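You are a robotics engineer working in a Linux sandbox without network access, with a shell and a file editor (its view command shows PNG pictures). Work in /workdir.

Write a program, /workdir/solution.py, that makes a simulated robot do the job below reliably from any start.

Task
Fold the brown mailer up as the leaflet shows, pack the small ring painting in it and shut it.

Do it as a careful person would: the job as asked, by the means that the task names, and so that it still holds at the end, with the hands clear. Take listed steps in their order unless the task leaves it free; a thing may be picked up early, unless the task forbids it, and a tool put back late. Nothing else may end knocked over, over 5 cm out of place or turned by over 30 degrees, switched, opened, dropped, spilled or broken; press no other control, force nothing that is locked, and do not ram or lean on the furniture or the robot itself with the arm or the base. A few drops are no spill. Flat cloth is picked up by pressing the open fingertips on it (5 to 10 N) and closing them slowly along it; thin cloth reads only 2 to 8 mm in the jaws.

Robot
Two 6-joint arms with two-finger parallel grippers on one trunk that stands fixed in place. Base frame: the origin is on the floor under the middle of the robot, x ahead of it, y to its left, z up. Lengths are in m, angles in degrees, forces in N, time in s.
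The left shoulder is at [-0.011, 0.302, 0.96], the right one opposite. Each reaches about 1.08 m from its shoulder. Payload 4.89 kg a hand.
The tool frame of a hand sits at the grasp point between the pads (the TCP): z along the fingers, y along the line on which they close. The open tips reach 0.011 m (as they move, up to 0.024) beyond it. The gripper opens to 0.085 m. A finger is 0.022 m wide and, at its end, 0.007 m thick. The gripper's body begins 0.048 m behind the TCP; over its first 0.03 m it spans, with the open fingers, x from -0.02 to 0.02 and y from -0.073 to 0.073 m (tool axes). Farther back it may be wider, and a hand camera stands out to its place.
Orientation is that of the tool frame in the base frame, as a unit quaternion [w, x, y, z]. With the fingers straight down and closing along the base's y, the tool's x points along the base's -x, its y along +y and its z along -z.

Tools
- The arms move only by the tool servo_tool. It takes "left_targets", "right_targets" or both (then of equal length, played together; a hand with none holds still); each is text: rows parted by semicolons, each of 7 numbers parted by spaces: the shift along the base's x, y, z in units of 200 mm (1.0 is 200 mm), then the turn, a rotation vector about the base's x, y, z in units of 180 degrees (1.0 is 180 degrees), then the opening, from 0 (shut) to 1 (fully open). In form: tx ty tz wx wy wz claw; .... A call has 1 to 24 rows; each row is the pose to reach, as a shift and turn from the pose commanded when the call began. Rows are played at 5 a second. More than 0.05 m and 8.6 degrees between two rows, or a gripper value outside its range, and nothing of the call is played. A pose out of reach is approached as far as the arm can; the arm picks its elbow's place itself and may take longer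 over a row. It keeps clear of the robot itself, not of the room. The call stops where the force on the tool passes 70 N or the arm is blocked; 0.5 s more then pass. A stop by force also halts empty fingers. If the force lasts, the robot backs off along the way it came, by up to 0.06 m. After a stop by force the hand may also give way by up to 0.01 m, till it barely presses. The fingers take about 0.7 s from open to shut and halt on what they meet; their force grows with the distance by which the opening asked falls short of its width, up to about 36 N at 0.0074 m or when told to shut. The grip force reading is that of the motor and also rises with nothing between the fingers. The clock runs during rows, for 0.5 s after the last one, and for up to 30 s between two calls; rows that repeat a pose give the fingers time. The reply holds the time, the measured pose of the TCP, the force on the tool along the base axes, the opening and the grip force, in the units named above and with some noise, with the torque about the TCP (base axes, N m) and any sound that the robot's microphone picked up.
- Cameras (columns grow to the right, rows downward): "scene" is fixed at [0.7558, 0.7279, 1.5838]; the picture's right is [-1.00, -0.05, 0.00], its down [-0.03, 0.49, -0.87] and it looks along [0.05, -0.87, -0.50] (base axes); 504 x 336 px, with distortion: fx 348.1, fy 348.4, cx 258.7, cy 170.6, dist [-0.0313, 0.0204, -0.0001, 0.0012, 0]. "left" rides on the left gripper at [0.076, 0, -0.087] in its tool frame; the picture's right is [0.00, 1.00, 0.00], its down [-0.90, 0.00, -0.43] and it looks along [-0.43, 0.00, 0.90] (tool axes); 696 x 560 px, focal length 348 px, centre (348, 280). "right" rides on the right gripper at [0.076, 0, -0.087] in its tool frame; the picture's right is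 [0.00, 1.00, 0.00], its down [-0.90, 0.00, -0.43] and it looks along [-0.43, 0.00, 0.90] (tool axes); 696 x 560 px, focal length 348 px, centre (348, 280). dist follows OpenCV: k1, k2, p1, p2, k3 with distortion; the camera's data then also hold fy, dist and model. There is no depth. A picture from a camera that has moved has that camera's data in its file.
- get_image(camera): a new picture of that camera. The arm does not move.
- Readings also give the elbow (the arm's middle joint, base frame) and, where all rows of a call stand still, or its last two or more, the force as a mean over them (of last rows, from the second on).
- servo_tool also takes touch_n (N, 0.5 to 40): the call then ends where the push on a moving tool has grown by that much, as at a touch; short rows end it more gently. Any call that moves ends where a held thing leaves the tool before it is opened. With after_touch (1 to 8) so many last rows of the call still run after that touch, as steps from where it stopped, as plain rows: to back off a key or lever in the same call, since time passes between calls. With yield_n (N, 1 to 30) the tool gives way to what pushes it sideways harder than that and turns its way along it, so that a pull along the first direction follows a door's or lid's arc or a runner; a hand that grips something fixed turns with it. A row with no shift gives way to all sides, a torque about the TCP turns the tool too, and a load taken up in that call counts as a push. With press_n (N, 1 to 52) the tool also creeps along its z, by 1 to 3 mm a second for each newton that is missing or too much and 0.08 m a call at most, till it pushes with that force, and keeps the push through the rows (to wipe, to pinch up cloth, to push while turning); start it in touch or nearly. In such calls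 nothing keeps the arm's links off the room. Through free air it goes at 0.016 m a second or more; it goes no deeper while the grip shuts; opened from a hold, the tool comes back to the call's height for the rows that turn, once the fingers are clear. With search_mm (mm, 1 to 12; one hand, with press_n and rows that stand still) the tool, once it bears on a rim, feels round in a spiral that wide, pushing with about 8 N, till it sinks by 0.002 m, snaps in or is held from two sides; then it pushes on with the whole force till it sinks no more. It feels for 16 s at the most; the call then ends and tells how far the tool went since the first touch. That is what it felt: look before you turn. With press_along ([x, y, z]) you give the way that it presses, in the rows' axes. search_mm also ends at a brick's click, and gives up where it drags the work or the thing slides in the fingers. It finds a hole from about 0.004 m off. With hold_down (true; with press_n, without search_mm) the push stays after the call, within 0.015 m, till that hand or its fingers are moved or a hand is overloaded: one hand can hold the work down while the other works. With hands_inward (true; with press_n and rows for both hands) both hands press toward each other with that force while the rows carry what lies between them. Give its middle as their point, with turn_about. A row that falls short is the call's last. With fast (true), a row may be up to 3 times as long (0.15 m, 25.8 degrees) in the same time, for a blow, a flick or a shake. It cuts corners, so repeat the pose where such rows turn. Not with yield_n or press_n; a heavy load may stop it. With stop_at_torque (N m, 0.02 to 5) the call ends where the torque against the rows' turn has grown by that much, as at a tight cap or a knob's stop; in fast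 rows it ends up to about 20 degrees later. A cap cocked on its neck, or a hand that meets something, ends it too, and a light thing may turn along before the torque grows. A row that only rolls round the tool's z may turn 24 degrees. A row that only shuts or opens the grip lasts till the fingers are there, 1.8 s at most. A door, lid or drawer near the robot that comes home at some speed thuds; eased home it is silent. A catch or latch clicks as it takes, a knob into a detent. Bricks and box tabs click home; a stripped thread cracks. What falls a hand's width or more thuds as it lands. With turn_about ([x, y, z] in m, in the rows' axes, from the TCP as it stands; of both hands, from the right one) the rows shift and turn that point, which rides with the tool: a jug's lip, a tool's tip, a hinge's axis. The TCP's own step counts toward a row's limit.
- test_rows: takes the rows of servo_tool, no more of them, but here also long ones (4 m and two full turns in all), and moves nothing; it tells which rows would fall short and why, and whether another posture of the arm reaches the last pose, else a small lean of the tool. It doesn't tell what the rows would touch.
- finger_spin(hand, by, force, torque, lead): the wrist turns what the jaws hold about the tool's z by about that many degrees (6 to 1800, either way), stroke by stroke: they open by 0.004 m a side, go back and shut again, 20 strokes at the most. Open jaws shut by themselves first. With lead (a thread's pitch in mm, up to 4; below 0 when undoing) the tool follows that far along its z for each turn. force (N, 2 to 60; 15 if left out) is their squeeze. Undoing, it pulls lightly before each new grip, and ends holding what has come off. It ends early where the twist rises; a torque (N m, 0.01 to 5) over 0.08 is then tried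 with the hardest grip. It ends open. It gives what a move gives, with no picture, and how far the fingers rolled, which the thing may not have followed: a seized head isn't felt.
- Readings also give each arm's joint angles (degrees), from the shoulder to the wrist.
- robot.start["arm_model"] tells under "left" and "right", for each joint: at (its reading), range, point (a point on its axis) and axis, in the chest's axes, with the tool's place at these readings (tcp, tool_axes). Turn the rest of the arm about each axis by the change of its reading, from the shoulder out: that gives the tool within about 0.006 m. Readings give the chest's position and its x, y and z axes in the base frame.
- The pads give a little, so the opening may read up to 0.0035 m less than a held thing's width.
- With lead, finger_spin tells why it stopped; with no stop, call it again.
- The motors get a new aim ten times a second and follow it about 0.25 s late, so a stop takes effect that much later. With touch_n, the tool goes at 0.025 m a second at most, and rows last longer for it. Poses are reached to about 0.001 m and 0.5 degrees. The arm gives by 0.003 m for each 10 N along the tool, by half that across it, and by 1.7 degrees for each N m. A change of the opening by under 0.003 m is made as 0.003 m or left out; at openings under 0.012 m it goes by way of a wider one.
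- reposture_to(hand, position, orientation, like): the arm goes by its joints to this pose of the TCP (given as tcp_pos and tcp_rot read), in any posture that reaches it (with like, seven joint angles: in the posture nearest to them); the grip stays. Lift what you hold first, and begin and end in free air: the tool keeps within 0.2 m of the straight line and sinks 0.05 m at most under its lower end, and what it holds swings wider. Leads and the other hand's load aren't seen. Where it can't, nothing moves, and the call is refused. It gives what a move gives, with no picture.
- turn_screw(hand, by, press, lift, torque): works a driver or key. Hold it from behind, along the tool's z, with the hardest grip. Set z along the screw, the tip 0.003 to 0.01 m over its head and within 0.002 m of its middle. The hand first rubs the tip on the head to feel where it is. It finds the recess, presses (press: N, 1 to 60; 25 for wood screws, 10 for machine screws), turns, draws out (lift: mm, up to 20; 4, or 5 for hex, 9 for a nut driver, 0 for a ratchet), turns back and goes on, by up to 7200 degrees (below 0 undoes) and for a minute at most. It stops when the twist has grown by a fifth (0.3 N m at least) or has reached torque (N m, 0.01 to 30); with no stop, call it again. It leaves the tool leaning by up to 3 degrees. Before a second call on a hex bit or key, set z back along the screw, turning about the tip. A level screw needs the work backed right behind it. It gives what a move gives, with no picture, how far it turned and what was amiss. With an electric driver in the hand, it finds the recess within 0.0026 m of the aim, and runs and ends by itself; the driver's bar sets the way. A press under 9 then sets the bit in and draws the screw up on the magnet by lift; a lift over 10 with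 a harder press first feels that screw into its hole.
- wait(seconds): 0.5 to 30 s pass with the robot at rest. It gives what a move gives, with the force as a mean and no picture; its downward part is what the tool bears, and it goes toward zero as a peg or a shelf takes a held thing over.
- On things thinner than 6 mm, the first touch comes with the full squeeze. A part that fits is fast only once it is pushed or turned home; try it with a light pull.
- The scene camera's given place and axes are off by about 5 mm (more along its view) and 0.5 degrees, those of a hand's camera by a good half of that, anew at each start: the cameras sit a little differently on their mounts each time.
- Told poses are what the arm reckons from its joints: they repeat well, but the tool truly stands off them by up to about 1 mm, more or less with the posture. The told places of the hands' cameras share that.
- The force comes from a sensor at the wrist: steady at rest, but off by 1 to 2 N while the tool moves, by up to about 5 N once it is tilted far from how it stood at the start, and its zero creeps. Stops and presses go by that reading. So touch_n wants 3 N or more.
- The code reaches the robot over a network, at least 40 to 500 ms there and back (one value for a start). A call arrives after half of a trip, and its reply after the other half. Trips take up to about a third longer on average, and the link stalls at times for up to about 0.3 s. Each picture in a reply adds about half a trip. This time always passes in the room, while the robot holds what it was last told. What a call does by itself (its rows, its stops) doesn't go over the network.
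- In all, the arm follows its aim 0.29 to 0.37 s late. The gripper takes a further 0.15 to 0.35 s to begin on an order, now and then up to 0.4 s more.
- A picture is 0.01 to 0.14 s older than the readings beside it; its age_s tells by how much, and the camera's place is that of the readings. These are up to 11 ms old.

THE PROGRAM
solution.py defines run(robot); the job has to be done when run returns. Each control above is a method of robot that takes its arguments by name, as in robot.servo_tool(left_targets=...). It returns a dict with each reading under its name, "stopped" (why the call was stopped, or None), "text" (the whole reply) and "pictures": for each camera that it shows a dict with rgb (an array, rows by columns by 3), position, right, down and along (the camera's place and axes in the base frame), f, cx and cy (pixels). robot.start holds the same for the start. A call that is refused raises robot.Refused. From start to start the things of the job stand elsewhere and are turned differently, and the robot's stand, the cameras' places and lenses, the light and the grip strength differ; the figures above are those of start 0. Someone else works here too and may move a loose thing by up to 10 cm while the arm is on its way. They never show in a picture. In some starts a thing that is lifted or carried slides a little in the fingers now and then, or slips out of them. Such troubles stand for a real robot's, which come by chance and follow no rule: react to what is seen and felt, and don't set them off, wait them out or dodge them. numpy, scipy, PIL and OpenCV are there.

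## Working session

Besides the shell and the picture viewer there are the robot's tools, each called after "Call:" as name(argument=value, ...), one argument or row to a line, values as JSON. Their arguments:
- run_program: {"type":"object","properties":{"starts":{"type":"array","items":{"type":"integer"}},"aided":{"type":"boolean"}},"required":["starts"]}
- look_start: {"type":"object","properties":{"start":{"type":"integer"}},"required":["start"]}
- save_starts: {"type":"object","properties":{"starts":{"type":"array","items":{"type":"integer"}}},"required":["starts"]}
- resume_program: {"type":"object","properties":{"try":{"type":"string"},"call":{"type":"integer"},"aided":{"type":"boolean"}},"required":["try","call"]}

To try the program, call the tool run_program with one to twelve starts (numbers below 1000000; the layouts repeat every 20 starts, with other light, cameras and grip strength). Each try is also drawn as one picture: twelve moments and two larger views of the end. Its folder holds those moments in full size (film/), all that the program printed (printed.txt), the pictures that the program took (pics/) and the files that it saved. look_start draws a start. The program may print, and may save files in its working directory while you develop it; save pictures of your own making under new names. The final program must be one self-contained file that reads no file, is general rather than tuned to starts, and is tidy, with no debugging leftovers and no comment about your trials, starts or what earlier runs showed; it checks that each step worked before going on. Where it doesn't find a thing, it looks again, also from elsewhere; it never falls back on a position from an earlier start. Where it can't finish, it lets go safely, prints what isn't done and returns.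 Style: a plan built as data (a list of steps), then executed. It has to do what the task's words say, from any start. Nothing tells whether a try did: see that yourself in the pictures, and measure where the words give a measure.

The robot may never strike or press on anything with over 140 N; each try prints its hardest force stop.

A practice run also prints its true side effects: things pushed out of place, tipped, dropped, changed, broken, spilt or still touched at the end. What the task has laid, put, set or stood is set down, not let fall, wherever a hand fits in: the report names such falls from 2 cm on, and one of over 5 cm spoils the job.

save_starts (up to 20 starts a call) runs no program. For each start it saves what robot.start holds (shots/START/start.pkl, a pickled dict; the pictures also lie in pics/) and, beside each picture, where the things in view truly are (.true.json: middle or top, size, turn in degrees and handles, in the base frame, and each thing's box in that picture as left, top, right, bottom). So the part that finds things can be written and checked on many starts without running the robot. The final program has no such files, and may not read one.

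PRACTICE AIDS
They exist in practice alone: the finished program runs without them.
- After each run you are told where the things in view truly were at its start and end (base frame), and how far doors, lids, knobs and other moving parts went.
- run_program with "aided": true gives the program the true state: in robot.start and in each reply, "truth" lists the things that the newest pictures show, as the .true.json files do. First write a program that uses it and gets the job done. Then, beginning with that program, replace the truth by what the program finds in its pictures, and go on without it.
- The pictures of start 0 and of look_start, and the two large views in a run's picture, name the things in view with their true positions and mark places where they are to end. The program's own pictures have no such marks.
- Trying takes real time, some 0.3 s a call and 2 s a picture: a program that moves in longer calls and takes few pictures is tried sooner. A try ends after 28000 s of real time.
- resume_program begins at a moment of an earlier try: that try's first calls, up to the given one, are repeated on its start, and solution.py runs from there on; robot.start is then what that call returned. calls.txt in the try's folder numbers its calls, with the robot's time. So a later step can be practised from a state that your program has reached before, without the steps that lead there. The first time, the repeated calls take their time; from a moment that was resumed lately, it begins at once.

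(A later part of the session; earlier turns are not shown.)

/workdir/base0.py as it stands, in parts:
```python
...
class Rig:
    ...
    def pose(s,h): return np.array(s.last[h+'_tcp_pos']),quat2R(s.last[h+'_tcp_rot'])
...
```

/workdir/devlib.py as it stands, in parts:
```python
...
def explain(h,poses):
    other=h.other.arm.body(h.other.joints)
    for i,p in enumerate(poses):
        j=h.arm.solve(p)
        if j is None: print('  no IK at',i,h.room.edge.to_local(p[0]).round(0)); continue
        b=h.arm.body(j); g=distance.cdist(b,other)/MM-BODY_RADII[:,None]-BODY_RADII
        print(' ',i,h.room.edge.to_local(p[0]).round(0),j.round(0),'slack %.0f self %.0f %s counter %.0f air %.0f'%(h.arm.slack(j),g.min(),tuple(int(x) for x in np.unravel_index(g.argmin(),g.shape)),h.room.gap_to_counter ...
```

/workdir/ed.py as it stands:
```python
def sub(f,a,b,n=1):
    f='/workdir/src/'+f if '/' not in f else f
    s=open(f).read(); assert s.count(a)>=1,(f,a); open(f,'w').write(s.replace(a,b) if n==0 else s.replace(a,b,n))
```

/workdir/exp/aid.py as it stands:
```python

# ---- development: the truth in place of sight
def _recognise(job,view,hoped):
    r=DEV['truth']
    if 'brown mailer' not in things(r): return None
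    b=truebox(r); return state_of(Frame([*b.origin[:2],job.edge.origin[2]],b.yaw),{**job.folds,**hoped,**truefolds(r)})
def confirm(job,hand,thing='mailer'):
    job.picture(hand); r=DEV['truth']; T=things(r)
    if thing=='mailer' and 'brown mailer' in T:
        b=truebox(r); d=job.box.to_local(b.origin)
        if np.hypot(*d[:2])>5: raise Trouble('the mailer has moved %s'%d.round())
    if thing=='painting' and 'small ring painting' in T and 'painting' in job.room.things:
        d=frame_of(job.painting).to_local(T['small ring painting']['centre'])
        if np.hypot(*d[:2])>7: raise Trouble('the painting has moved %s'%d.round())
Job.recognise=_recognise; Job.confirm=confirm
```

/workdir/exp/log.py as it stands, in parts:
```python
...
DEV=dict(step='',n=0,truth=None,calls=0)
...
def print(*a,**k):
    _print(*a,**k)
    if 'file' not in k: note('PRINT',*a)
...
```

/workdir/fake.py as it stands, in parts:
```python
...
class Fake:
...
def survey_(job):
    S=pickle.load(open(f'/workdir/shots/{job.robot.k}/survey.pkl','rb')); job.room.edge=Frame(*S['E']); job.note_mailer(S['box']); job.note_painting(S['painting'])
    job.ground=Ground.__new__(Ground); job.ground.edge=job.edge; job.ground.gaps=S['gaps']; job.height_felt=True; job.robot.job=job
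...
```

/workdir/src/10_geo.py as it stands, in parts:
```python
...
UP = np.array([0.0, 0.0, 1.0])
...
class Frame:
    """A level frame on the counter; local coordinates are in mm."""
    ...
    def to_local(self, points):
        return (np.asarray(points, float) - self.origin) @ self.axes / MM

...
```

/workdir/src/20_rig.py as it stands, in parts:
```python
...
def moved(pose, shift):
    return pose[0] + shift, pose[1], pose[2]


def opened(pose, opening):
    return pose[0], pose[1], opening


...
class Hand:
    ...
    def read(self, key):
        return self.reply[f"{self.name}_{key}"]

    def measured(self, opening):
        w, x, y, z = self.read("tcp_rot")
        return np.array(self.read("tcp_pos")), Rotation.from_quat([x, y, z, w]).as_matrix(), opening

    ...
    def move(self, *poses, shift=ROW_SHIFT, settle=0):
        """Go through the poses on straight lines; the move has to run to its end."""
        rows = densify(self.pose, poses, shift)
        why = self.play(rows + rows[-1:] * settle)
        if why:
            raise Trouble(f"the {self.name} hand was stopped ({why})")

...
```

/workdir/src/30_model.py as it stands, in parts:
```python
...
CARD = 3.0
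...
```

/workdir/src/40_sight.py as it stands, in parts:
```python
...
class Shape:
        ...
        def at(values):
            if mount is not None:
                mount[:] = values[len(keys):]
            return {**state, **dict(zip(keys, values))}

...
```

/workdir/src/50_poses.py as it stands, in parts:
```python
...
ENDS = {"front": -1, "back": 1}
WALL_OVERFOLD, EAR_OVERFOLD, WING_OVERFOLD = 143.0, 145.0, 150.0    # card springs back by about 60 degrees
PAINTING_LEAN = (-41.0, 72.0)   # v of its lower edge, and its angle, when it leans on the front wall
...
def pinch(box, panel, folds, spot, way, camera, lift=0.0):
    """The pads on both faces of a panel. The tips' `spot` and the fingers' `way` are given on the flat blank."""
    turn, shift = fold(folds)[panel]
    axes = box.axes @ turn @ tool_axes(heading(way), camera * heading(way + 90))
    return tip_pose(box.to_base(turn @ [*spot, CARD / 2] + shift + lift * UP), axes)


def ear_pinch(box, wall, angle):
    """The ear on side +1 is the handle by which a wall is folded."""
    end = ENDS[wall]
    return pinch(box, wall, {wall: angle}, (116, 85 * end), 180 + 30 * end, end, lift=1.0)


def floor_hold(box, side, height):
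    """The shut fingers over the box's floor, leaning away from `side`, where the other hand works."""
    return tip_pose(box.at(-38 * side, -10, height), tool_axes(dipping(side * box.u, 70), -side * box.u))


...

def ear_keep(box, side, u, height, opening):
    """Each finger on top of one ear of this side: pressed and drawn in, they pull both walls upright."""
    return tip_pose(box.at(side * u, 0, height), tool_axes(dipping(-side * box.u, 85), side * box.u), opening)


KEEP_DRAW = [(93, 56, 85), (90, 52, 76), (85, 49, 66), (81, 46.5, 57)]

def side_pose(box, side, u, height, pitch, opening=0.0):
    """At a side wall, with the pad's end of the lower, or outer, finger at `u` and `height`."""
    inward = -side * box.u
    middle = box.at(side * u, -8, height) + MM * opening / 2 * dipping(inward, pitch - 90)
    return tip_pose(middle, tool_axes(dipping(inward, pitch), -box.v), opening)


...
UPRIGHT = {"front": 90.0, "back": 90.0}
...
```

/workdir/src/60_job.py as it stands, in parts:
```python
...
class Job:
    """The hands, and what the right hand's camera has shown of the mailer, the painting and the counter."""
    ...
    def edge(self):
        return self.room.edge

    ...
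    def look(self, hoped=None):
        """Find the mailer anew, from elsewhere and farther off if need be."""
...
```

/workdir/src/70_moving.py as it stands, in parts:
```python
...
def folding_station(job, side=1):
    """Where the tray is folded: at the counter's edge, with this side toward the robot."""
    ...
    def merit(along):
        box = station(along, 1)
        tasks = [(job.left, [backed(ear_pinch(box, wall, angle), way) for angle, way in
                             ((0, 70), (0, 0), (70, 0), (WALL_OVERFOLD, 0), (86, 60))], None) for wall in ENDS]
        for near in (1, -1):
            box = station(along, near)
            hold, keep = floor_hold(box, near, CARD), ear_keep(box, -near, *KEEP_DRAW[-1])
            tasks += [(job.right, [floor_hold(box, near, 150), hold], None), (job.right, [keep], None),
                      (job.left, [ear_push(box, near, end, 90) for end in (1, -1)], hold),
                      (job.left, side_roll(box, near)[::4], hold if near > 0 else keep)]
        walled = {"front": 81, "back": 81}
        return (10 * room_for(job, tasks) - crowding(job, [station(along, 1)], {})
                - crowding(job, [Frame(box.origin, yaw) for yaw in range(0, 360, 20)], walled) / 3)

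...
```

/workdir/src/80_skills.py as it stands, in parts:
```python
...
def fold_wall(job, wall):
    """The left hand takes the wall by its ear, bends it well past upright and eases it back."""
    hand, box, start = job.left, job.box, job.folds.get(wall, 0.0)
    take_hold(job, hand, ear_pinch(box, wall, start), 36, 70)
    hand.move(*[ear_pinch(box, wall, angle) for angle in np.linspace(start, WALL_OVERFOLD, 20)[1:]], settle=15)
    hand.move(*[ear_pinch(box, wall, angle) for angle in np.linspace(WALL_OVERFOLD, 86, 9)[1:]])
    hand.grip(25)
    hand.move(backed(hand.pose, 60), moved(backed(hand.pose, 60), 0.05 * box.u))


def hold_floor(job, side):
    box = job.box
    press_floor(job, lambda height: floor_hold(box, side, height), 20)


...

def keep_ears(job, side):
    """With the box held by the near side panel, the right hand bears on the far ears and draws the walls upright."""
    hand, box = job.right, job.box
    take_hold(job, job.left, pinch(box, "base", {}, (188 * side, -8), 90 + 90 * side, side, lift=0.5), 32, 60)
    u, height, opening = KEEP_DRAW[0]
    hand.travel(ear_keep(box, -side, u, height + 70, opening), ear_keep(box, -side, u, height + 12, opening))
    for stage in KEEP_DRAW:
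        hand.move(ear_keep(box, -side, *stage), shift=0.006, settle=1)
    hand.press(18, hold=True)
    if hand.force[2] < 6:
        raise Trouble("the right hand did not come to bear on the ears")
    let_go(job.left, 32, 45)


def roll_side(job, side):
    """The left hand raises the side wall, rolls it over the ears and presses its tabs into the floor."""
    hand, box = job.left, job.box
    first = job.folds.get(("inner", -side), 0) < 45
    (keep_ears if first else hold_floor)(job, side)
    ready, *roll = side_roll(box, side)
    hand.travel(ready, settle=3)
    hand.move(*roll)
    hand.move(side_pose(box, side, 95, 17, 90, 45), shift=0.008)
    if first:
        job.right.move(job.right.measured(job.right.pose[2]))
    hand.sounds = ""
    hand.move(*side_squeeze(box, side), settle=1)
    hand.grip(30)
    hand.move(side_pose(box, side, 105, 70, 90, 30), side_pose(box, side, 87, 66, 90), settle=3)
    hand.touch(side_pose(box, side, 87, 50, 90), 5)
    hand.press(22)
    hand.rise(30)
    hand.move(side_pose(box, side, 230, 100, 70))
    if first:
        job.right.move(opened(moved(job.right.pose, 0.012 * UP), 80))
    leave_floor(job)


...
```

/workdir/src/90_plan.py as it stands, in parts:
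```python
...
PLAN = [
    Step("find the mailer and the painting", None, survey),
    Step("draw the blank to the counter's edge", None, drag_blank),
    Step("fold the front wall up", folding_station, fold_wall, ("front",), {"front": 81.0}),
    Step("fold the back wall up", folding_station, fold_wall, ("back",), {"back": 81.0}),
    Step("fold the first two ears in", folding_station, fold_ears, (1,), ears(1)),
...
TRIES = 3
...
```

```bash
cd /workdir && cat > lg.sh <<'EOF'
#!/bin/bash
# lg.sh run : compact log
grep -v "view_of\|withdraw\|confirm" /workdir/runs/$1/log.txt | sed 's/  */ /g; s/back ear/be/g; s/front ear/fe/g; s/\[ /[/g; s/take_hold/th/; s/travel\/move/trav/; s/stopped in row/stop/' | cut -c1-${2:-170}
EOF
chmod +x lg.sh; ./lg.sh 064_start2 | sed -n '12,200p' | grep -v "^ back.*zzz"
```

```text
 back 71, front 75, L be 78, L fe 79, R be 78, R fe 78 box [-0. 0.1] 0.1 tilt 0 
 131 t294 r roll_side/keep_ears/move [90.7 0.1 55.2] w77.7 [1.9 -0.3 5.3] 
 back 77, front 80, L be 78, L fe 79, R be 82, R fe 82 box [-0. 0.1] 0.1 tilt 0 
 133 t296 r roll_side/keep_ears/move [85.8 0.5 51.5] w67.7 [2.3 -1. 5.4] 
 back 85, front 87, L fe 79, R be 91, R fe 90 box [-0. 0.1] 0.1 tilt 0 
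 135 t298 r roll_side/keep_ears/move [81.8 0.8 49.3] w58.1 [2.3 -1.1 6.2] 
 back 88, front 92, L fe 79, lid -3, R be 97, R fe 97 box [-0.1 -0.1] 0.2 tilt 0 
 137 t302 r roll_side/keep_ears/press [81.7 -0.6 48.3] w59.6 [0.6 -3.9 15.9] 
 back 90, front 92, L fe 79, lid -5, R be 97, R fe 96 box [-0.1 -0.1] 0.2 tilt 0 
 139 t304 l keep_ears/let_go/grip [-188.9 -8.3 2.6] w31.8 [-1.3 -1.2 -0.2] 
 back 91, front 92, L fe 79, lid -6, R be 97, R fe 96 box [-0.1 -0.1] 0.2 tilt 0 
 141 t306 l let_go/mv/move [-232.8 -8.3 1.6] w31.8 [-1.7 -1.4 -0.3] 
 back 91, front 92, L fe 79, lid -6, R be 97, R fe 96 box [-0.1 -0.1] 0.2 tilt 0 
 143 t308 l travel/mv/move [-229.5 -8.3 -20.3] w0.0 [-1.6 -1.4 -0.2] 
 back 91, front 92, L fe 79, lid -6, R be 97, R fe 96 box [-0.1 -0.1] 0.2 tilt 0 
 145 t310 l roll_side/mv/move [-177.8 -8.2 20.4] w0.0 [-3.5 -1.5 -1.2] 
 back 91, front 91, L fe 80, L inner 7, L outer 7, L top 9, lid -6, R be 97, R fe 96, R outer 2 box [0.1 0.2] 0.2 tilt 2 
 147 t313 l roll_side/mv/move [-132.9 -7.4 47.3] w0.0 [-5.5 -1. 0.2] 
 back 89, front 92, L be 83, L fe 88, L outer 32, L top 3, lid -2, R be 98, R fe 104, R outer 6 box [1.3 0.8] 0.3 tilt 6 
 149 t315 l roll_side/mv/move [-95.3 -8. 41.9] w0.0 [-5.9 -1.5 0.2] 
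 back 90, front 92, L be 89, L fe 89, L outer 78, lid -3, R be 97, R fe 104, R outer 6 box [1.3 0.8] 0.3 tilt 6 
 151 t317 l roll_side/mv/move [-91.7 -8. 60. ] w44.8 [-3.1 -2. -0.7] 
 back 92, front 92, L be 90, L fe 90, L outer 87, R be 98, R fe 98, R outer 6 box [1.1 1.8] 0.2 tilt 7 
 153 t320 l roll_side/mv/move [-80.5 -7.6 55.4] w44.8 [-1.3 -0.9 -0.4] stop 4 (righ: 
 back 77, front 80, L be 78, L fe 79, L outer 44, R be 79, R fe 78 box [114.9 12.4] 2.4 tilt 0 
 155 t322 l roll_side/mv/move [-81.7 -8.2 56.3] w44.8 [-1.3 -1.1 -0.2] 
 back 77, front 80, L be 78, L fe 79, L outer 44, R be 79, R fe 78 box [114.9 12.4] 2.4 tilt 0 
 157 t324 l roll_side/mv/move [-74.8 -8.5 47.2] w44.8 [-0.7 -0.3 -0.2] 
 back 77, front 80, L be 78, L fe 79, L outer 46, R be 79, R fe 78 box [118.7 12.5] 3.2 tilt 0 
 159 t326 l roll_side/mv/move [-73.3 -8.5 38.7] w44.8 [-0.4 0.1 1. ] 
 back 75, front 80, L be 78, L fe 79, L outer 42, R be 79, R fe 78 box [139.1 15.5] 4.5 tilt 0 
 161 t328 l roll_side/mv/move [-73.3 -8.3 17.6] w44.8 [-0. 0.1 1.7] 
 back 75, front 80, L be 78, L fe 79, L outer 30, R be 79, R fe 78 box [156.2 18.8] 5.2 tilt 0 
 163 t329 r roll_side/roll_side/move [81.1 0.3 23.6] w56.2 [0.6 -1.2 -0.2] 
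 back 75, front 80, L be 78, L fe 79, L outer 30, R be 79, R fe 78 box [156.2 18.8] 5.2 tilt 0 
 165 t334 l roll_side/mv/move [-93. -8.2 10.4] w5.2 [0. -0.2 0.7] 
 back 75, front 80, L be 78, L fe 79, L outer 33, R be 79, R fe 78 box [156.2 18.8] 5.2 tilt 0 
 167 t337 l roll_side/roll_side/grip [-93. -8.2 11.1] w30.0 [-0. -0.3 0.7] 
 back 75, front 80, L be 78, L fe 79, L outer 33, R be 79, R fe 78 box [156.2 18.8] 5.2 tilt 0 
 169 t339 l roll_side/mv/move [-87.6 -8.6 66.7] w0.0 [0.1 -0.2 0.8] 
 back 75, front 80, L be 78, L fe 79, L outer 33, R be 79, R fe 78 box [156.2 18.8] 5.2 tilt 0 
 171 t341 l roll_side/roll_side/touch [-87.7 -8.3 50.8] w0.0 [0.3 -0.3 1. ] 
 back 75, front 80, L be 78, L fe 79, L outer 33, R be 79, R fe 78 box [156.2 18.8] 5.2 tilt 0 
 173 t344 l roll_side/roll_side/press [-87.8 -8.7 23. ] w0.0 [0.4 -0. 0.9] 
 back 75, front 80, L be 78, L fe 79, L outer 33, R be 79, R fe 78 box [156.2 18.8] 5.2 tilt 0 
 175 t345 l rise/mv/move [-87.5 -8.3 53.8] w0.0 [0.1 -0.3 0.1] 
 back 75, front 80, L be 78, L fe 79, L outer 33, R be 79, R fe 78 box [156.2 18.8] 5.2 tilt 0 
 177 t347 l roll_side/mv/move [-230.1 -8. 99.6] w0.0 [-0.5 -0.5 0.2] 
 back 75, front 80, L be 78, L fe 79, L outer 33, R be 79, R fe 78 box [156.2 18.8] 5.2 tilt 0 
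 179 t349 r roll_side/roll_side/move [81.7 0.1 42.3] w80.3 [1. -0.7 -0.3] 
 back 75, front 79, L be 78, L fe 78, L outer 33, R be 79, R fe 78 box [156.2 18.8] 5.2 tilt 0 
 181 t351 r leave_floor/rise/move [81.5 -0. 57.4] w80.3 [1.1 -0.6 -0.7] 
 back 75, front 79, L be 78, L fe 78, L outer 33, R be 79, R fe 78 box [156.2 18.8] 5.2 tilt 0 
 183 t353 r roll_side/leave_floor/move [81.9 0.1 187.7] w80.3 [0.5 -0.8 -0.5] 
 back 75, front 79, L be 78, L fe 78, L outer 33, R be 79, R fe 78 box [156.1 18.8] 5.1 tilt 0 
 pic 22 right look back 75, front 79, L be 78, L fe 78, L outer 33 ([0.829, -0.303, 0.912], -40.0, 0) 
PRINT roll the first side wall over and lock it: not folded: [('outer', -1), ('top', -1), ('inner', -1), 'back']
PRINT Not done: roll the first side wall over and lock it; roll the other side wall over and lock it; stand the painting in the box; lay the painting flat; fold one wing 
```

```bash
cd /workdir && python3 - <<'EOF'
from ed import sub
sub('50_poses.py','''    """The ear on side +1 is the handle by which a wall is folded."""
    end = ENDS[wall]
    return pinch(box, wall, {wall: angle}, (116, 85 * end), 180 + 30 * end, end, lift=1.0)
''','''    """The ear on side +1 is the handle by which a wall is folded. It is bent back to keep the hand off the floor."""
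    end, ear = ENDS[wall], (f"{wall} ear", 1)
    folds = {wall: angle, ear: np.interp(angle, (110, 165), (0, -28))}
    return pinch(box, ear, folds, (116, 85 * end), 180 + 30 * end, end, lift=1.0)
''')
sub('50_poses.py','= 143.0, 145.0, 150.0    # card springs back by about 60 degrees','= 166.0, 145.0, 150.0    # card springs back by about 70 degrees')
sub('80_skills.py','np.linspace(start, WALL_OVERFOLD, 20)[1:]], settle=15)','np.linspace(start, WALL_OVERFOLD, 24)[1:]], settle=15)')
sub('80_skills.py','np.linspace(WALL_OVERFOLD, 86, 9)','np.linspace(WALL_OVERFOLD, 95, 12)')
s=open('src/80_skills.py').read()
a=s.index('def keep_ears'); b=s.index('def roll_side'); s=s[:a]+s[b:]; open('src/80_skills.py','w').write(s)
s=open('src/50_poses.py').read()
a=s.index('def ear_keep'); b=s.index('def side_pose'); s=s[:a]+s[b:]; open('src/50_poses.py','w').write(s)
sub('80_skills.py','''    first = job.folds.get(("inner", -side), 0) < 45
    (keep_ears if first else hold_floor)(job, side)
''','''    hold_floor(job, side)
''')
sub('80_skills.py','''    if first:
        job.right.move(job.right.measured(job.right.pose[2]))
''','')
sub('80_skills.py','''    if first:
        job.right.move(opened(moved(job.right.pose, 0.012 * UP), 80))
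''','')
sub('70_moving.py','hold, keep = floor_hold(box, near, CARD), ear_keep(box, -near, *KEEP_DRAW[-1])','hold = floor_hold(box, near, CARD)')
sub('70_moving.py',' (job.right, [keep], None),','')
sub('70_moving.py','hold if near > 0 else keep)','hold)')
sub('70_moving.py','walled = {"front": 81, "back": 81}\n        return','return')
sub('70_moving.py','range(0, 360, 20)], walled)','range(0, 360, 20)], UPRIGHT)')
sub('90_plan.py','{"front": 81.0}','{"front": 92.0}'); sub('90_plan.py','{"back": 81.0}','{"back": 92.0}')
EOF
cat > exp/x.py <<'EOF'
DEV.update(resume=('062_start2',3),stop=8,peek=('fold_wall',),cams=('right',)); TRIES=1
def both(job,w):
    fold_wall(job,'back'); job.look(); fold_wall(job,'front')
PLAN[3]=PLAN[3]._replace(action=both)
EOF
./mk.sh exp/log.py exp/aid.py exp/x.py; cat > exp/k3.py <<'EOF'
from fake import *
for k in (2,10,9):
    r=Fake(k); r.k=k; job=Job(r); survey_(job); box=folding_station(job) if k!=9 else Frame(job.edge.at(440,70),job.edge.yaw-90)
    print(k,job.edge.to_local(box.origin))
    for wall in ENDS: explain(job.left,[ear_pinch(box,wall,a) for a in (0,60,110,140,166)])
EOF
./py exp/k3.py
```

```text
2 [146.6728  70.       0.    ]
  0 [ 50. -67.   2.] [ 24.  61.  93. 244.  39.  90.] slack 29 self 327 (30, 3) counter 97 air 21
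  1 [ 67. -67.  33.] [ 32.  40. 107. 207.  64.  20.] slack 54 self 318 (30, 3) counter 103 air 24
  2 [ 97. -67.  36.] [ 45.  40. 103. 205. 100. -17.] slack 61 self 211 (20, 3) counter 107 air 24
  3 [104. -65.  35.] [ 48.  40. 101. 200. 106. -49.] slack 63 self 190 (20, 3) counter 109 air 23
  4 [114. -61.  33.] [ 52.  42.  96. 192. 119. -72.] slack 51 self 149 (20, 3) counter 109 air 22
  0 [244. -67.   2.] [ 67.  69.  71. 230. 142. -90.] slack 28 self 53 (21, 3) counter 97 air 21
  1 [226. -67.  33.] [ 60.  45.  94. 200. 118. -19.] slack 52 self 76 (20, 3) counter 102 air 24
  2 [196. -67.  36.] [ 47.  40. 103. 204.  82.  19.] slack 61 self 191 (21, 3) counter 107 air 24
  3 [189. -65.  35.] [ 45.  39. 103. 201.  76.  50.] slack 61 self 181 (30, 3) counter 109 air 23
  4 [179. -61.  33.] [ 40.  39. 102. 195.  63.  74.] slack 53 self 200 (30, 3) counter 109 air 22
10 [88.267 70.     0.   ]
  0 [ -9. -67.   2.] [ 20.  65.  82. 236.  35.  90.] slack 25 self 351 (27, 26) counter 97 air 21
  1 [  9. -67.  33.] [ 27.  44.  97. 201.  60.  18.] slack 50 self 279 (27, 26) counter 103 air 24
  2 [ 39. -67.  36.] [ 40.  43.  96. 201.  95. -20.] slack 68 self 249 (22, 26) counter 107 air 24
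  3 [ 46. -65.  35.] [ 42.  43.  95. 197. 101. -52.] slack 69 self 235 (22, 26) counter 109 air 23
  4 [ 56. -61.  33.] [ 46.  45.  90. 190. 114. -76.] slack 56 self 207 (20, 3) counter 109 air 22
  0 [185. -67.   2.] [ 60.  70.  68. 228. 136. -90.] slack 34 self 111 (20, 3) counter 97 air 21
  1 [168. -67.  33.] [ 54.  48.  89. 199. 112. -22.] slack 58 self 131 (20, 3) counter 103 air 24
  2 [138. -67.  36.] [ 41.  43.  96. 200.  77.  16.] slack 67 self 215 (27, 26) counter 107 air 24
  3 [130. -65.  35.] [ 39.  43.  96. 197.  71.  47.] slack 61 self 202 (27, 26) counter 109 air 23
  4 [121. -61.  33.] [ 35.  43.  94. 190.  59.  70.] slack 49 self 210 (27, 26) counter 109 air 22
9 [440.  70.   0.]
  0 [343. -67.   2.] [ 19.  55. 133. 278.  79.  90.] slack -5 self 176 (9, 26) counter 97 air -5
  1 [361. -67.  33.] [ 31.  28. 135. 227. 104.  40.] slack 29 self 216 (22, 26) counter 103 air 24
  2 [391. -67.  36.] [ 45.  30. 121. 196. 138.  13.] slack 32 self 175 (22, 26) counter 107 air 24
  3 [398. -65.  35.] [ 46.  29. 118. 186. 140. -15.] slack 30 self 167 (22, 26) counter 109 air 23
  4 [408. -61.  33.] [ 48.  29. 111. 163. 146. -28.] slack 24 self 160 (22, 26) counter 109 air 22
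  0 [537. -67.   2.] [ 59.  73.  62. 224. 179. -90.] slack -9 self 185 (20, 0) counter 97 air -9
  1 [519. -67.  33.] [ 55.  39. 100. 172. 149.  19.] slack 21 self 170 (16, 26) counter 103 air 21
  2 [489. -67.  36.] [ 47.  33. 116. 206. 121.  42.] slack 48 self 169 (22, 26) counter 107 air 24
  3 [482. -65.  35.] [ 44.  31. 119. 207. 114.  73.] slack 45 self 165 (22, 26) counter 109 air 23
  4 [472. -61.  33.] [ 38.  29. 123. 211. 100.  97.] slack 41 self 166 (22, 26) counter 109 air 22
```

```bash
cd /workdir && wc -l src/*.py && cat src/10_geo.py src/20_rig.py
```

```text
   96 src/10_geo.py
  305 src/20_rig.py
   87 src/30_model.py
  347 src/40_sight.py
  154 src/50_poses.py
   74 src/60_job.py
  253 src/70_moving.py
  167 src/80_skills.py
   76 src/90_plan.py
 1559 total
import itertools
from collections import namedtuple

import cv2
import numpy as np
from scipy import ndimage, optimize
from scipy.spatial import distance
from scipy.spatial.transform import Rotation

# ---------------------------------------------------------------- geometry

UP = np.array([0.0, 0.0, 1.0])
MM = 0.001


class Trouble(Exception):
    """A step did not work and cannot be put right."""


def unit(v):
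    v = np.asarray(v, float)
    return v / np.linalg.norm(v)


def cosd(angle):
    return np.cos(np.radians(angle))


def sind(angle):
    return np.sin(np.radians(angle))


def wrap(angle):
    return (angle + 180.0) % 360.0 - 180.0


def heading(angle):
    return np.array([cosd(angle), sind(angle), 0.0])


def bearing(v):
    return np.degrees(np.arctan2(v[1], v[0]))


def turning(axis, angle):
    """Rotation matrix for `angle` degrees about the unit vector `axis`."""
    x, y, z = axis
    k = np.array([[0, -z, y], [z, 0, -x], [-y, x, 0]])
    return np.eye(3) + sind(angle) * k + (1 - cosd(angle)) * k @ k


def cross(a, b):
    return np.array([a[1] * b[2] - a[2] * b[1], a[2] * b[0] - a[0] * b[2], a[0] * b[1] - a[1] * b[0]])


def angle_about(axis, a, b):
    """The turn (degrees) about the unit vector `axis` that takes `a` toward `b`."""
    return np.degrees(np.arctan2(axis @ cross(a, b), a @ b - (a @ axis) * (b @ axis)))


def rotvec(matrix):
    return Rotation.from_matrix(matrix).as_rotvec()


def from_rotvec(vector):
    return Rotation.from_rotvec(vector).as_matrix()


def tool_axes(fingers, camera_side):
    """Tool orientation from the way the fingers point and the side the camera is on."""
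    z = unit(fingers)
    x = unit(camera_side - z * (camera_side @ z))
    return np.column_stack([x, cross(z, x), z])


class Frame:
    """A level frame on the counter; local coordinates are in mm."""

    def __init__(self, origin, yaw):
        self.origin = np.array(origin, float)
        self.yaw = yaw
        self.axes = turning(UP, yaw)
        self.u, self.v = self.axes[:, 0], self.axes[:, 1]

    def at(self, u, v, z=0.0):
        return self.to_base([u, v, z])

    def to_base(self, points):
        return self.origin + MM * np.asarray(points, float) @ self.axes.T

    def to_local(self, points):
        return (np.asarray(points, float) - self.origin) @ self.axes / MM

    def shifted(self, u, v, turn=0.0):
        return Frame(self.at(u, v), self.yaw + turn)


# ---------------------------------------------------------------- the robot

FULL_OPEN = 85.0        # mm
PAD_HALF_WIDTH = 11.0   # mm
TIP_THICKNESS = 7.0     # mm
CAMERA_PLACE = np.array([0.076, 0.0, -0.087])
CAMERA_TILT = 25.4      # degrees between a hand camera's view and its fingers
ROW_SHIFT = 0.045       # m
ROW_TURN = 7.9          # degrees
ROWS_PER_CALL = 22
ARM_GAP = 35.0          # mm that the robot keeps between its arms
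AMPLE_ROOM = 9.0        # room is counted in degrees to a joint's limit, or in half the mm to a thing

# Balls that cover an arm: (count, radius) for each link from the foot out, and (x, y, z, radius)
# in the tool's axes for the gripper behind its fingers. Radii and places are in mm.
LINK_BALLS = [(2, 75), (2, 75), (6, 60), (2, 65), (7, 48), (2, 50), (2, 50), (3, 42)]
GRIPPER_BALLS = np.array([(0, 45, -60, 22), (0, -45, -60, 22), (0, 0, -68, 22), (48, 0, -98, 18), (78, 0, -96, 20)])
BODY_RADII = np.r_[[radius for count, radius in LINK_BALLS for _ in range(count)], GRIPPER_BALLS[:, 3]]


def tip_reach(opening):
    """How far (mm) the fingertips stand beyond the TCP at this opening (mm)."""
    return np.sqrt(57.5 ** 2 - (opening / 2 - 5.7) ** 2) - 33.0


def tip_pose(point, axes, opening=0.0):
    """The pose (TCP in m, tool axes, opening in mm) that puts the middle of the fingertips on `point`."""
    return point - MM * tip_reach(opening) * axes[:, 2], axes, opening


def finger_balls(opening):
    half, tip = opening / 2, tip_reach(opening)
    return np.array([(0, side * y, z, radius) for side in (1, -1)
                     for y, z, radius in ((half + 4, tip - 9, 12), (half + 12, tip - 34, 20))])


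def moved(pose, shift):
    return pose[0] + shift, pose[1], pose[2]


def opened(pose, opening):
    return pose[0], pose[1], opening


def backed(pose, way):
    """The pose drawn back along the fingers by `way` mm."""
    return moved(pose, -MM * way * pose[1][:, 2])


def densify(start, poses, shift=ROW_SHIFT, turn=ROW_TURN):
    """Rows that lead from `start` through `poses` in steps no longer than given."""
    rows = []
    for pose in poses:
        step, spin = pose[0] - start[0], rotvec(pose[1] @ start[1].T)
        count = int(max(1, np.ceil(np.linalg.norm(step) / shift - 1e-6),
                        np.ceil(np.degrees(np.linalg.norm(spin)) / turn - 1e-6)))
        for part in np.arange(1, count + 1) / count:
            rows.append((start[0] + part * step, from_rotvec(part * spin) @ start[1], pose[2]))
        start = pose
    return rows


class Arm:
    """Kinematics of one arm, used to choose between ways of doing a move."""

    def __init__(self, model, chest):
        self.used = [i for i, axis in enumerate(model["axis"]) if np.any(axis)]
        self.zero = np.array(model["at"])[self.used]
        self.range = np.array(model["range"])[self.used]
        self.points = np.array(model["point"])[self.used] + chest
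        self.axes = np.array([unit(model["axis"][i]) for i in self.used])
        self.tcp = np.array(model["tcp"]) + chest
        self.tool = np.array(model["tool_axes"]).T
        self.base = self.points[0]

    def forward(self, joints):
        """TCP, tool axes, and the point and axis of every joint."""
        turn, shift, points, axes = np.eye(3), np.zeros(3), [], []
        for point, axis, angle in zip(self.points, self.axes, joints - self.zero):
            points.append(turn @ point + shift)
            axes.append(turn @ axis)
            turn = turn @ turning(axis, angle)
            shift = points[-1] - turn @ point
        return turn @ self.tcp + shift, turn @ self.tool, np.array(points), np.array(axes)

    def solve(self, pose):
        """The joint angles that give the pose in the arm's present posture, or None if it is too far."""
        p, a = self.points, self.axes
        centre = p[4] + a[4] * ((p[5] - p[4]) @ a[4])
        spin = pose[1] @ self.tool.T
        wrist = pose[0] + spin @ (centre - self.tcp) - p[0]
        offset = (centre - p[0]) @ a[1] / np.hypot(wrist[0], wrist[1])
        if abs(offset) >= 1:
            return None
        across = np.sign(cross(centre - p[0], a[1])[2]) * np.degrees(np.arccos(offset))
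        pan = angle_about(a[0], a[1], heading(bearing(wrist) + across))
        undo = turning(a[0], -pan)
        wrist, spin = undo @ wrist + p[0], undo @ spin
        pitch = angle_about(a[1], cross(a[1], a[5]), cross(a[1], spin @ a[5]))
        pitched = turning(a[1], pitch)
        yaw = angle_about(a[4], a[5], pitched.T @ spin @ a[5])
        roll = angle_about(a[5], a[4], (pitched @ turning(a[4], yaw)).T @ spin @ a[4])
        upper, fore, span = (v - a[1] * (v @ a[1]) for v in
                             (p[2] - p[1], p[3] - p[2], wrist - pitched @ (centre - p[3]) - p[1]))
        bend = (span @ span - upper @ upper - fore @ fore) / (2 * np.sqrt((upper @ upper) * (fore @ fore)))
        if abs(bend) >= 1:
            return None
        bent = angle_about(a[1], upper, fore)
        elbow = np.sign(bent) * np.degrees(np.arccos(bend)) - bent
        lift = angle_about(a[1], upper + turning(a[1], elbow) @ fore, span)
        change = [pan, lift, elbow * (a[2] @ a[1]), (pitch - lift - elbow) * (a[3] @ a[1]), yaw, roll]
        middle = self.range.mean(axis=1)
        return middle + wrap(self.zero + change - middle)

    def slack(self, joints):
        """Degrees left to the nearest joint limit or to the wrist's singularity."""
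        wrist = min(abs(joints[4]), 180 - abs(joints[4])) - 10
        return min((joints - self.range[:, 0]).min(), (self.range[:, 1] - joints).min(), wrist)

    def body(self, joints):
        """Centres of the balls that cover the arm and its gripper; their radii are BODY_RADII."""
        tcp, tool, p, axes = self.forward(joints)
        elbow = p[2] + axes[2] * ((p[1] - p[2]) @ axes[2])
        chain = np.array([p[0] - 0.15 * UP, p[0], p[1], elbow, p[2], p[3], p[4], p[5], tcp - 0.1 * tool[:, 2]])
        links = [chain[i] + np.outer(np.arange(1, count + 1) / count, chain[i + 1] - chain[i])
                 for i, (count, _) in enumerate(LINK_BALLS)]
        return np.vstack(links + [tcp + MM * GRIPPER_BALLS[:, :3] @ tool.T])


class Room:
    """What the arms keep clear of. The edge's frame has u along the counter's edge and v into it."""

    def __init__(self):
        self.edge = None
        self.things = {}    # name -> points that cover it

    def gap_to_counter(self, centres, radii):
        local = self.edge.to_local(centres)
        return (np.hypot(np.minimum(local[:, 1], 0), np.maximum(local[:, 2], 0)) - radii).min()

    def gap_to_things(self, centres, radii):
        return min([(distance.cdist(centres, points).min(axis=1) / MM - radii).min()
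                    for points in self.things.values()], default=np.inf)


class Hand:
    """One arm with its gripper and camera."""

    def __init__(self, robot, name, room):
        self.robot, self.name, self.room, self.other = robot, name, room, None
        self.arm = Arm(robot.start["arm_model"][name], np.array(robot.start["chest position"]))
        self.reply = robot.start
        self.pose = self.home = self.measured(min(FULL_OPEN, self.width))
        self.busy = False               # at work, so that it cannot make way for the other hand
        self.load = np.empty((0, 4))    # balls that cover what is carried, as GRIPPER_BALLS
        self.sounds = ""
        self.mount, self.brown = np.zeros(6), None  # the camera's error, and the tint of card in it

    def read(self, key):
        return self.reply[f"{self.name}_{key}"]

    def measured(self, opening):
        w, x, y, z = self.read("tcp_rot")
        return np.array(self.read("tcp_pos")), Rotation.from_quat([x, y, z, w]).as_matrix(), opening

    @property
    def width(self):
        return self.read("gripper_width") / MM

    @property
    def tip(self):
        place, axes, _ = self.measured(0)
        return place + MM * tip_reach(self.width) * axes[:, 2]

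    @property
    def joints(self):
        return np.array(self.read("joint angles"))[self.arm.used]

    @property
    def force(self):
        return np.array(self.reply.get(f"{self.name}_mean force", self.read("ft_force")))

    def play(self, rows, **options):
        """Play rows, in as many calls as they need; tell why they stopped early, if they did."""
        while rows:
            chunk, rows = rows[:ROWS_PER_CALL], rows[ROWS_PER_CALL:]
            text = ";".join(
                " ".join(f"{x:.5f}" for x in (*(p - self.pose[0]) / 0.2,
                                              *rotvec(axes @ self.pose[1].T) / np.pi, opening / FULL_OPEN))
                for p, axes, opening in chunk)
            self.reply = self.robot.servo_tool(**{f"{self.name}_targets": text}, **options)
            self.sounds += f" {self.reply.get('heard', '')}"
            why = self.reply["stopped"]
            self.pose = self.measured(chunk[-1][2]) if why or "press_n" in options else chunk[-1]
            if any("out of reach" in key for key in self.reply):
                self.pose = self.measured(chunk[-1][2])
                if np.linalg.norm(self.pose[0] - chunk[-1][0]) > 0.012:
                    return "out of reach"
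                rows = densify(self.pose, rows[:1]) + rows[1:]
            if why and "left the tool" in why and not len(self.load):
                # Card that pried the fingers apart has sprung free: nothing was lost.
                row = int(why.split("row")[1].split()[0])
                rows = densify(self.pose, chunk[row - 1:row]) + chunk[row:] + rows
            elif why:
                return why
        return None

    def move(self, *poses, shift=ROW_SHIFT, settle=0):
        """Go through the poses on straight lines; the move has to run to its end."""
        rows = densify(self.pose, poses, shift)
        why = self.play(rows + rows[-1:] * settle)
        if why:
            raise Trouble(f"the {self.name} hand was stopped ({why})")

    def touch(self, pose, force):
        """Move toward the pose until the tool meets something; tell whether it did."""
        return self.play(densify(self.pose, [pose]), touch_n=force) is not None

    def approach(self, pose):
        """Go to the pose, giving up at the first touch."""
        if self.touch(pose, 9):
            raise Trouble(f"the {self.name} hand met something on its way")

    def grip(self, opening):
        """Open or shut the fingers where they are."""
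        self.play([opened(self.pose, opening)] * 3)

    def press(self, force, *poses, hold=False):
        """Push down with this force, where the hand is or along the poses."""
        rows = densify(self.pose, poses, shift=0.009) or [self.pose] * 6
        self.play(rows, press_n=force, press_along=[0, 0, -1], hold_down=hold)

    def rise(self, height):
        """Go straight up by `height` mm from a press, and take the aim from where the tool then is."""
        self.move(moved(self.pose, UP * height * MM), settle=1)
        self.pose = self.measured(self.pose[2])

    def room_at(self, poses, beside=None, in_air=False):
        """The least room that the poses leave, with the other arm at the joint angles `beside`, if given.

        In the air the fingers and their load count too, and so do the things on the counter.
        """
        room, last = np.inf, None
        other = None if beside is None else self.other.arm.body(beside)
        for pose in poses:
            joints = self.arm.solve(pose)
            if joints is None or (last is not None and np.abs(joints - last).max() > 150):
                return -np.inf
            centres, radii, last = self.arm.body(joints), BODY_RADII, joints
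            gap = np.inf
            if other is not None:
                gap = (distance.cdist(centres, other) / MM - radii[:, None] - radii).min() - ARM_GAP
            if in_air:
                balls = np.vstack([finger_balls(pose[2]), self.load])
                centres = np.vstack([centres, pose[0] + MM * balls[:, :3] @ pose[1].T])
                radii = np.r_[radii, balls[:, 3]]
                gap = min(gap, self.room.gap_to_things(centres[12:], radii[12:]))
            gap = min(gap, self.room.gap_to_counter(centres[4:], radii[4:]))
            room = min(room, self.arm.slack(joints), gap / 2)
        return room

    def swing(self, start, goal):
        """Rows along the straight line to `goal`, the wrist turning the way its joints allow."""
        first, last = self.arm.solve(start), self.arm.solve(goal)
        if first is None or last is None:
            return densify(start, [goal])
        count = int(np.abs(last - first).max() // 30) + 1
        return densify(start, [(start[0] + part * (goal[0] - start[0]),
                                self.arm.forward(first + part * (last - first))[1], goal[2])
                               for part in np.arange(1, count) / count] + [goal])

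    def route(self, goal):
        """The shortest rows to `goal` through free air that leave ample room, or None if there are none."""
        def room(rows):
            return self.room_at(rows, self.other.joints, in_air=True)

        if self.room_at([goal], self.other.joints) < 0:
            return None
        ends = min(AMPLE_ROOM, room([self.pose]), room([goal])) - 1
        detours = [MM * (up * UP - out * self.room.edge.v) for out, up in
                   ((0, 0), (0, 70), (0, 150), (0, 240), (110, 0), (110, 130), (220, 60), (220, 240))]
        best, most = None, min(0, ends)
        for first, last in sorted(itertools.product(detours, detours), key=lambda pair: np.abs(pair).sum()):
            start, end = moved(self.pose, first), moved(goal, last)
            rows = densify(self.pose, [start] * int(first.any())) + self.swing(start, end)
            rows += densify(end, [goal] * int(last.any()))
            left = room(densify(self.pose, rows, shift=0.025))
            if left > most:
                best, most = rows, left
            if most >= ends and best:
                break
        return best

    def travel(self, goal, *then, settle=0):
        """Go to `goal` through free air, and on through the poses `then`. An idle arm makes way if need be."""
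        rows = self.route(goal)
        for hand in [self] if self.other.busy else [self.other, self]:
            if rows is None:
                hand.move(*hand.route(opened(hand.home, hand.pose[2])) or [])
                rows = self.route(goal)
        if rows is None:
            raise Trouble(f"the {self.name} arm finds no way to where it is needed")
        self.busy = True
        self.move(*rows, *then, settle=settle)
```

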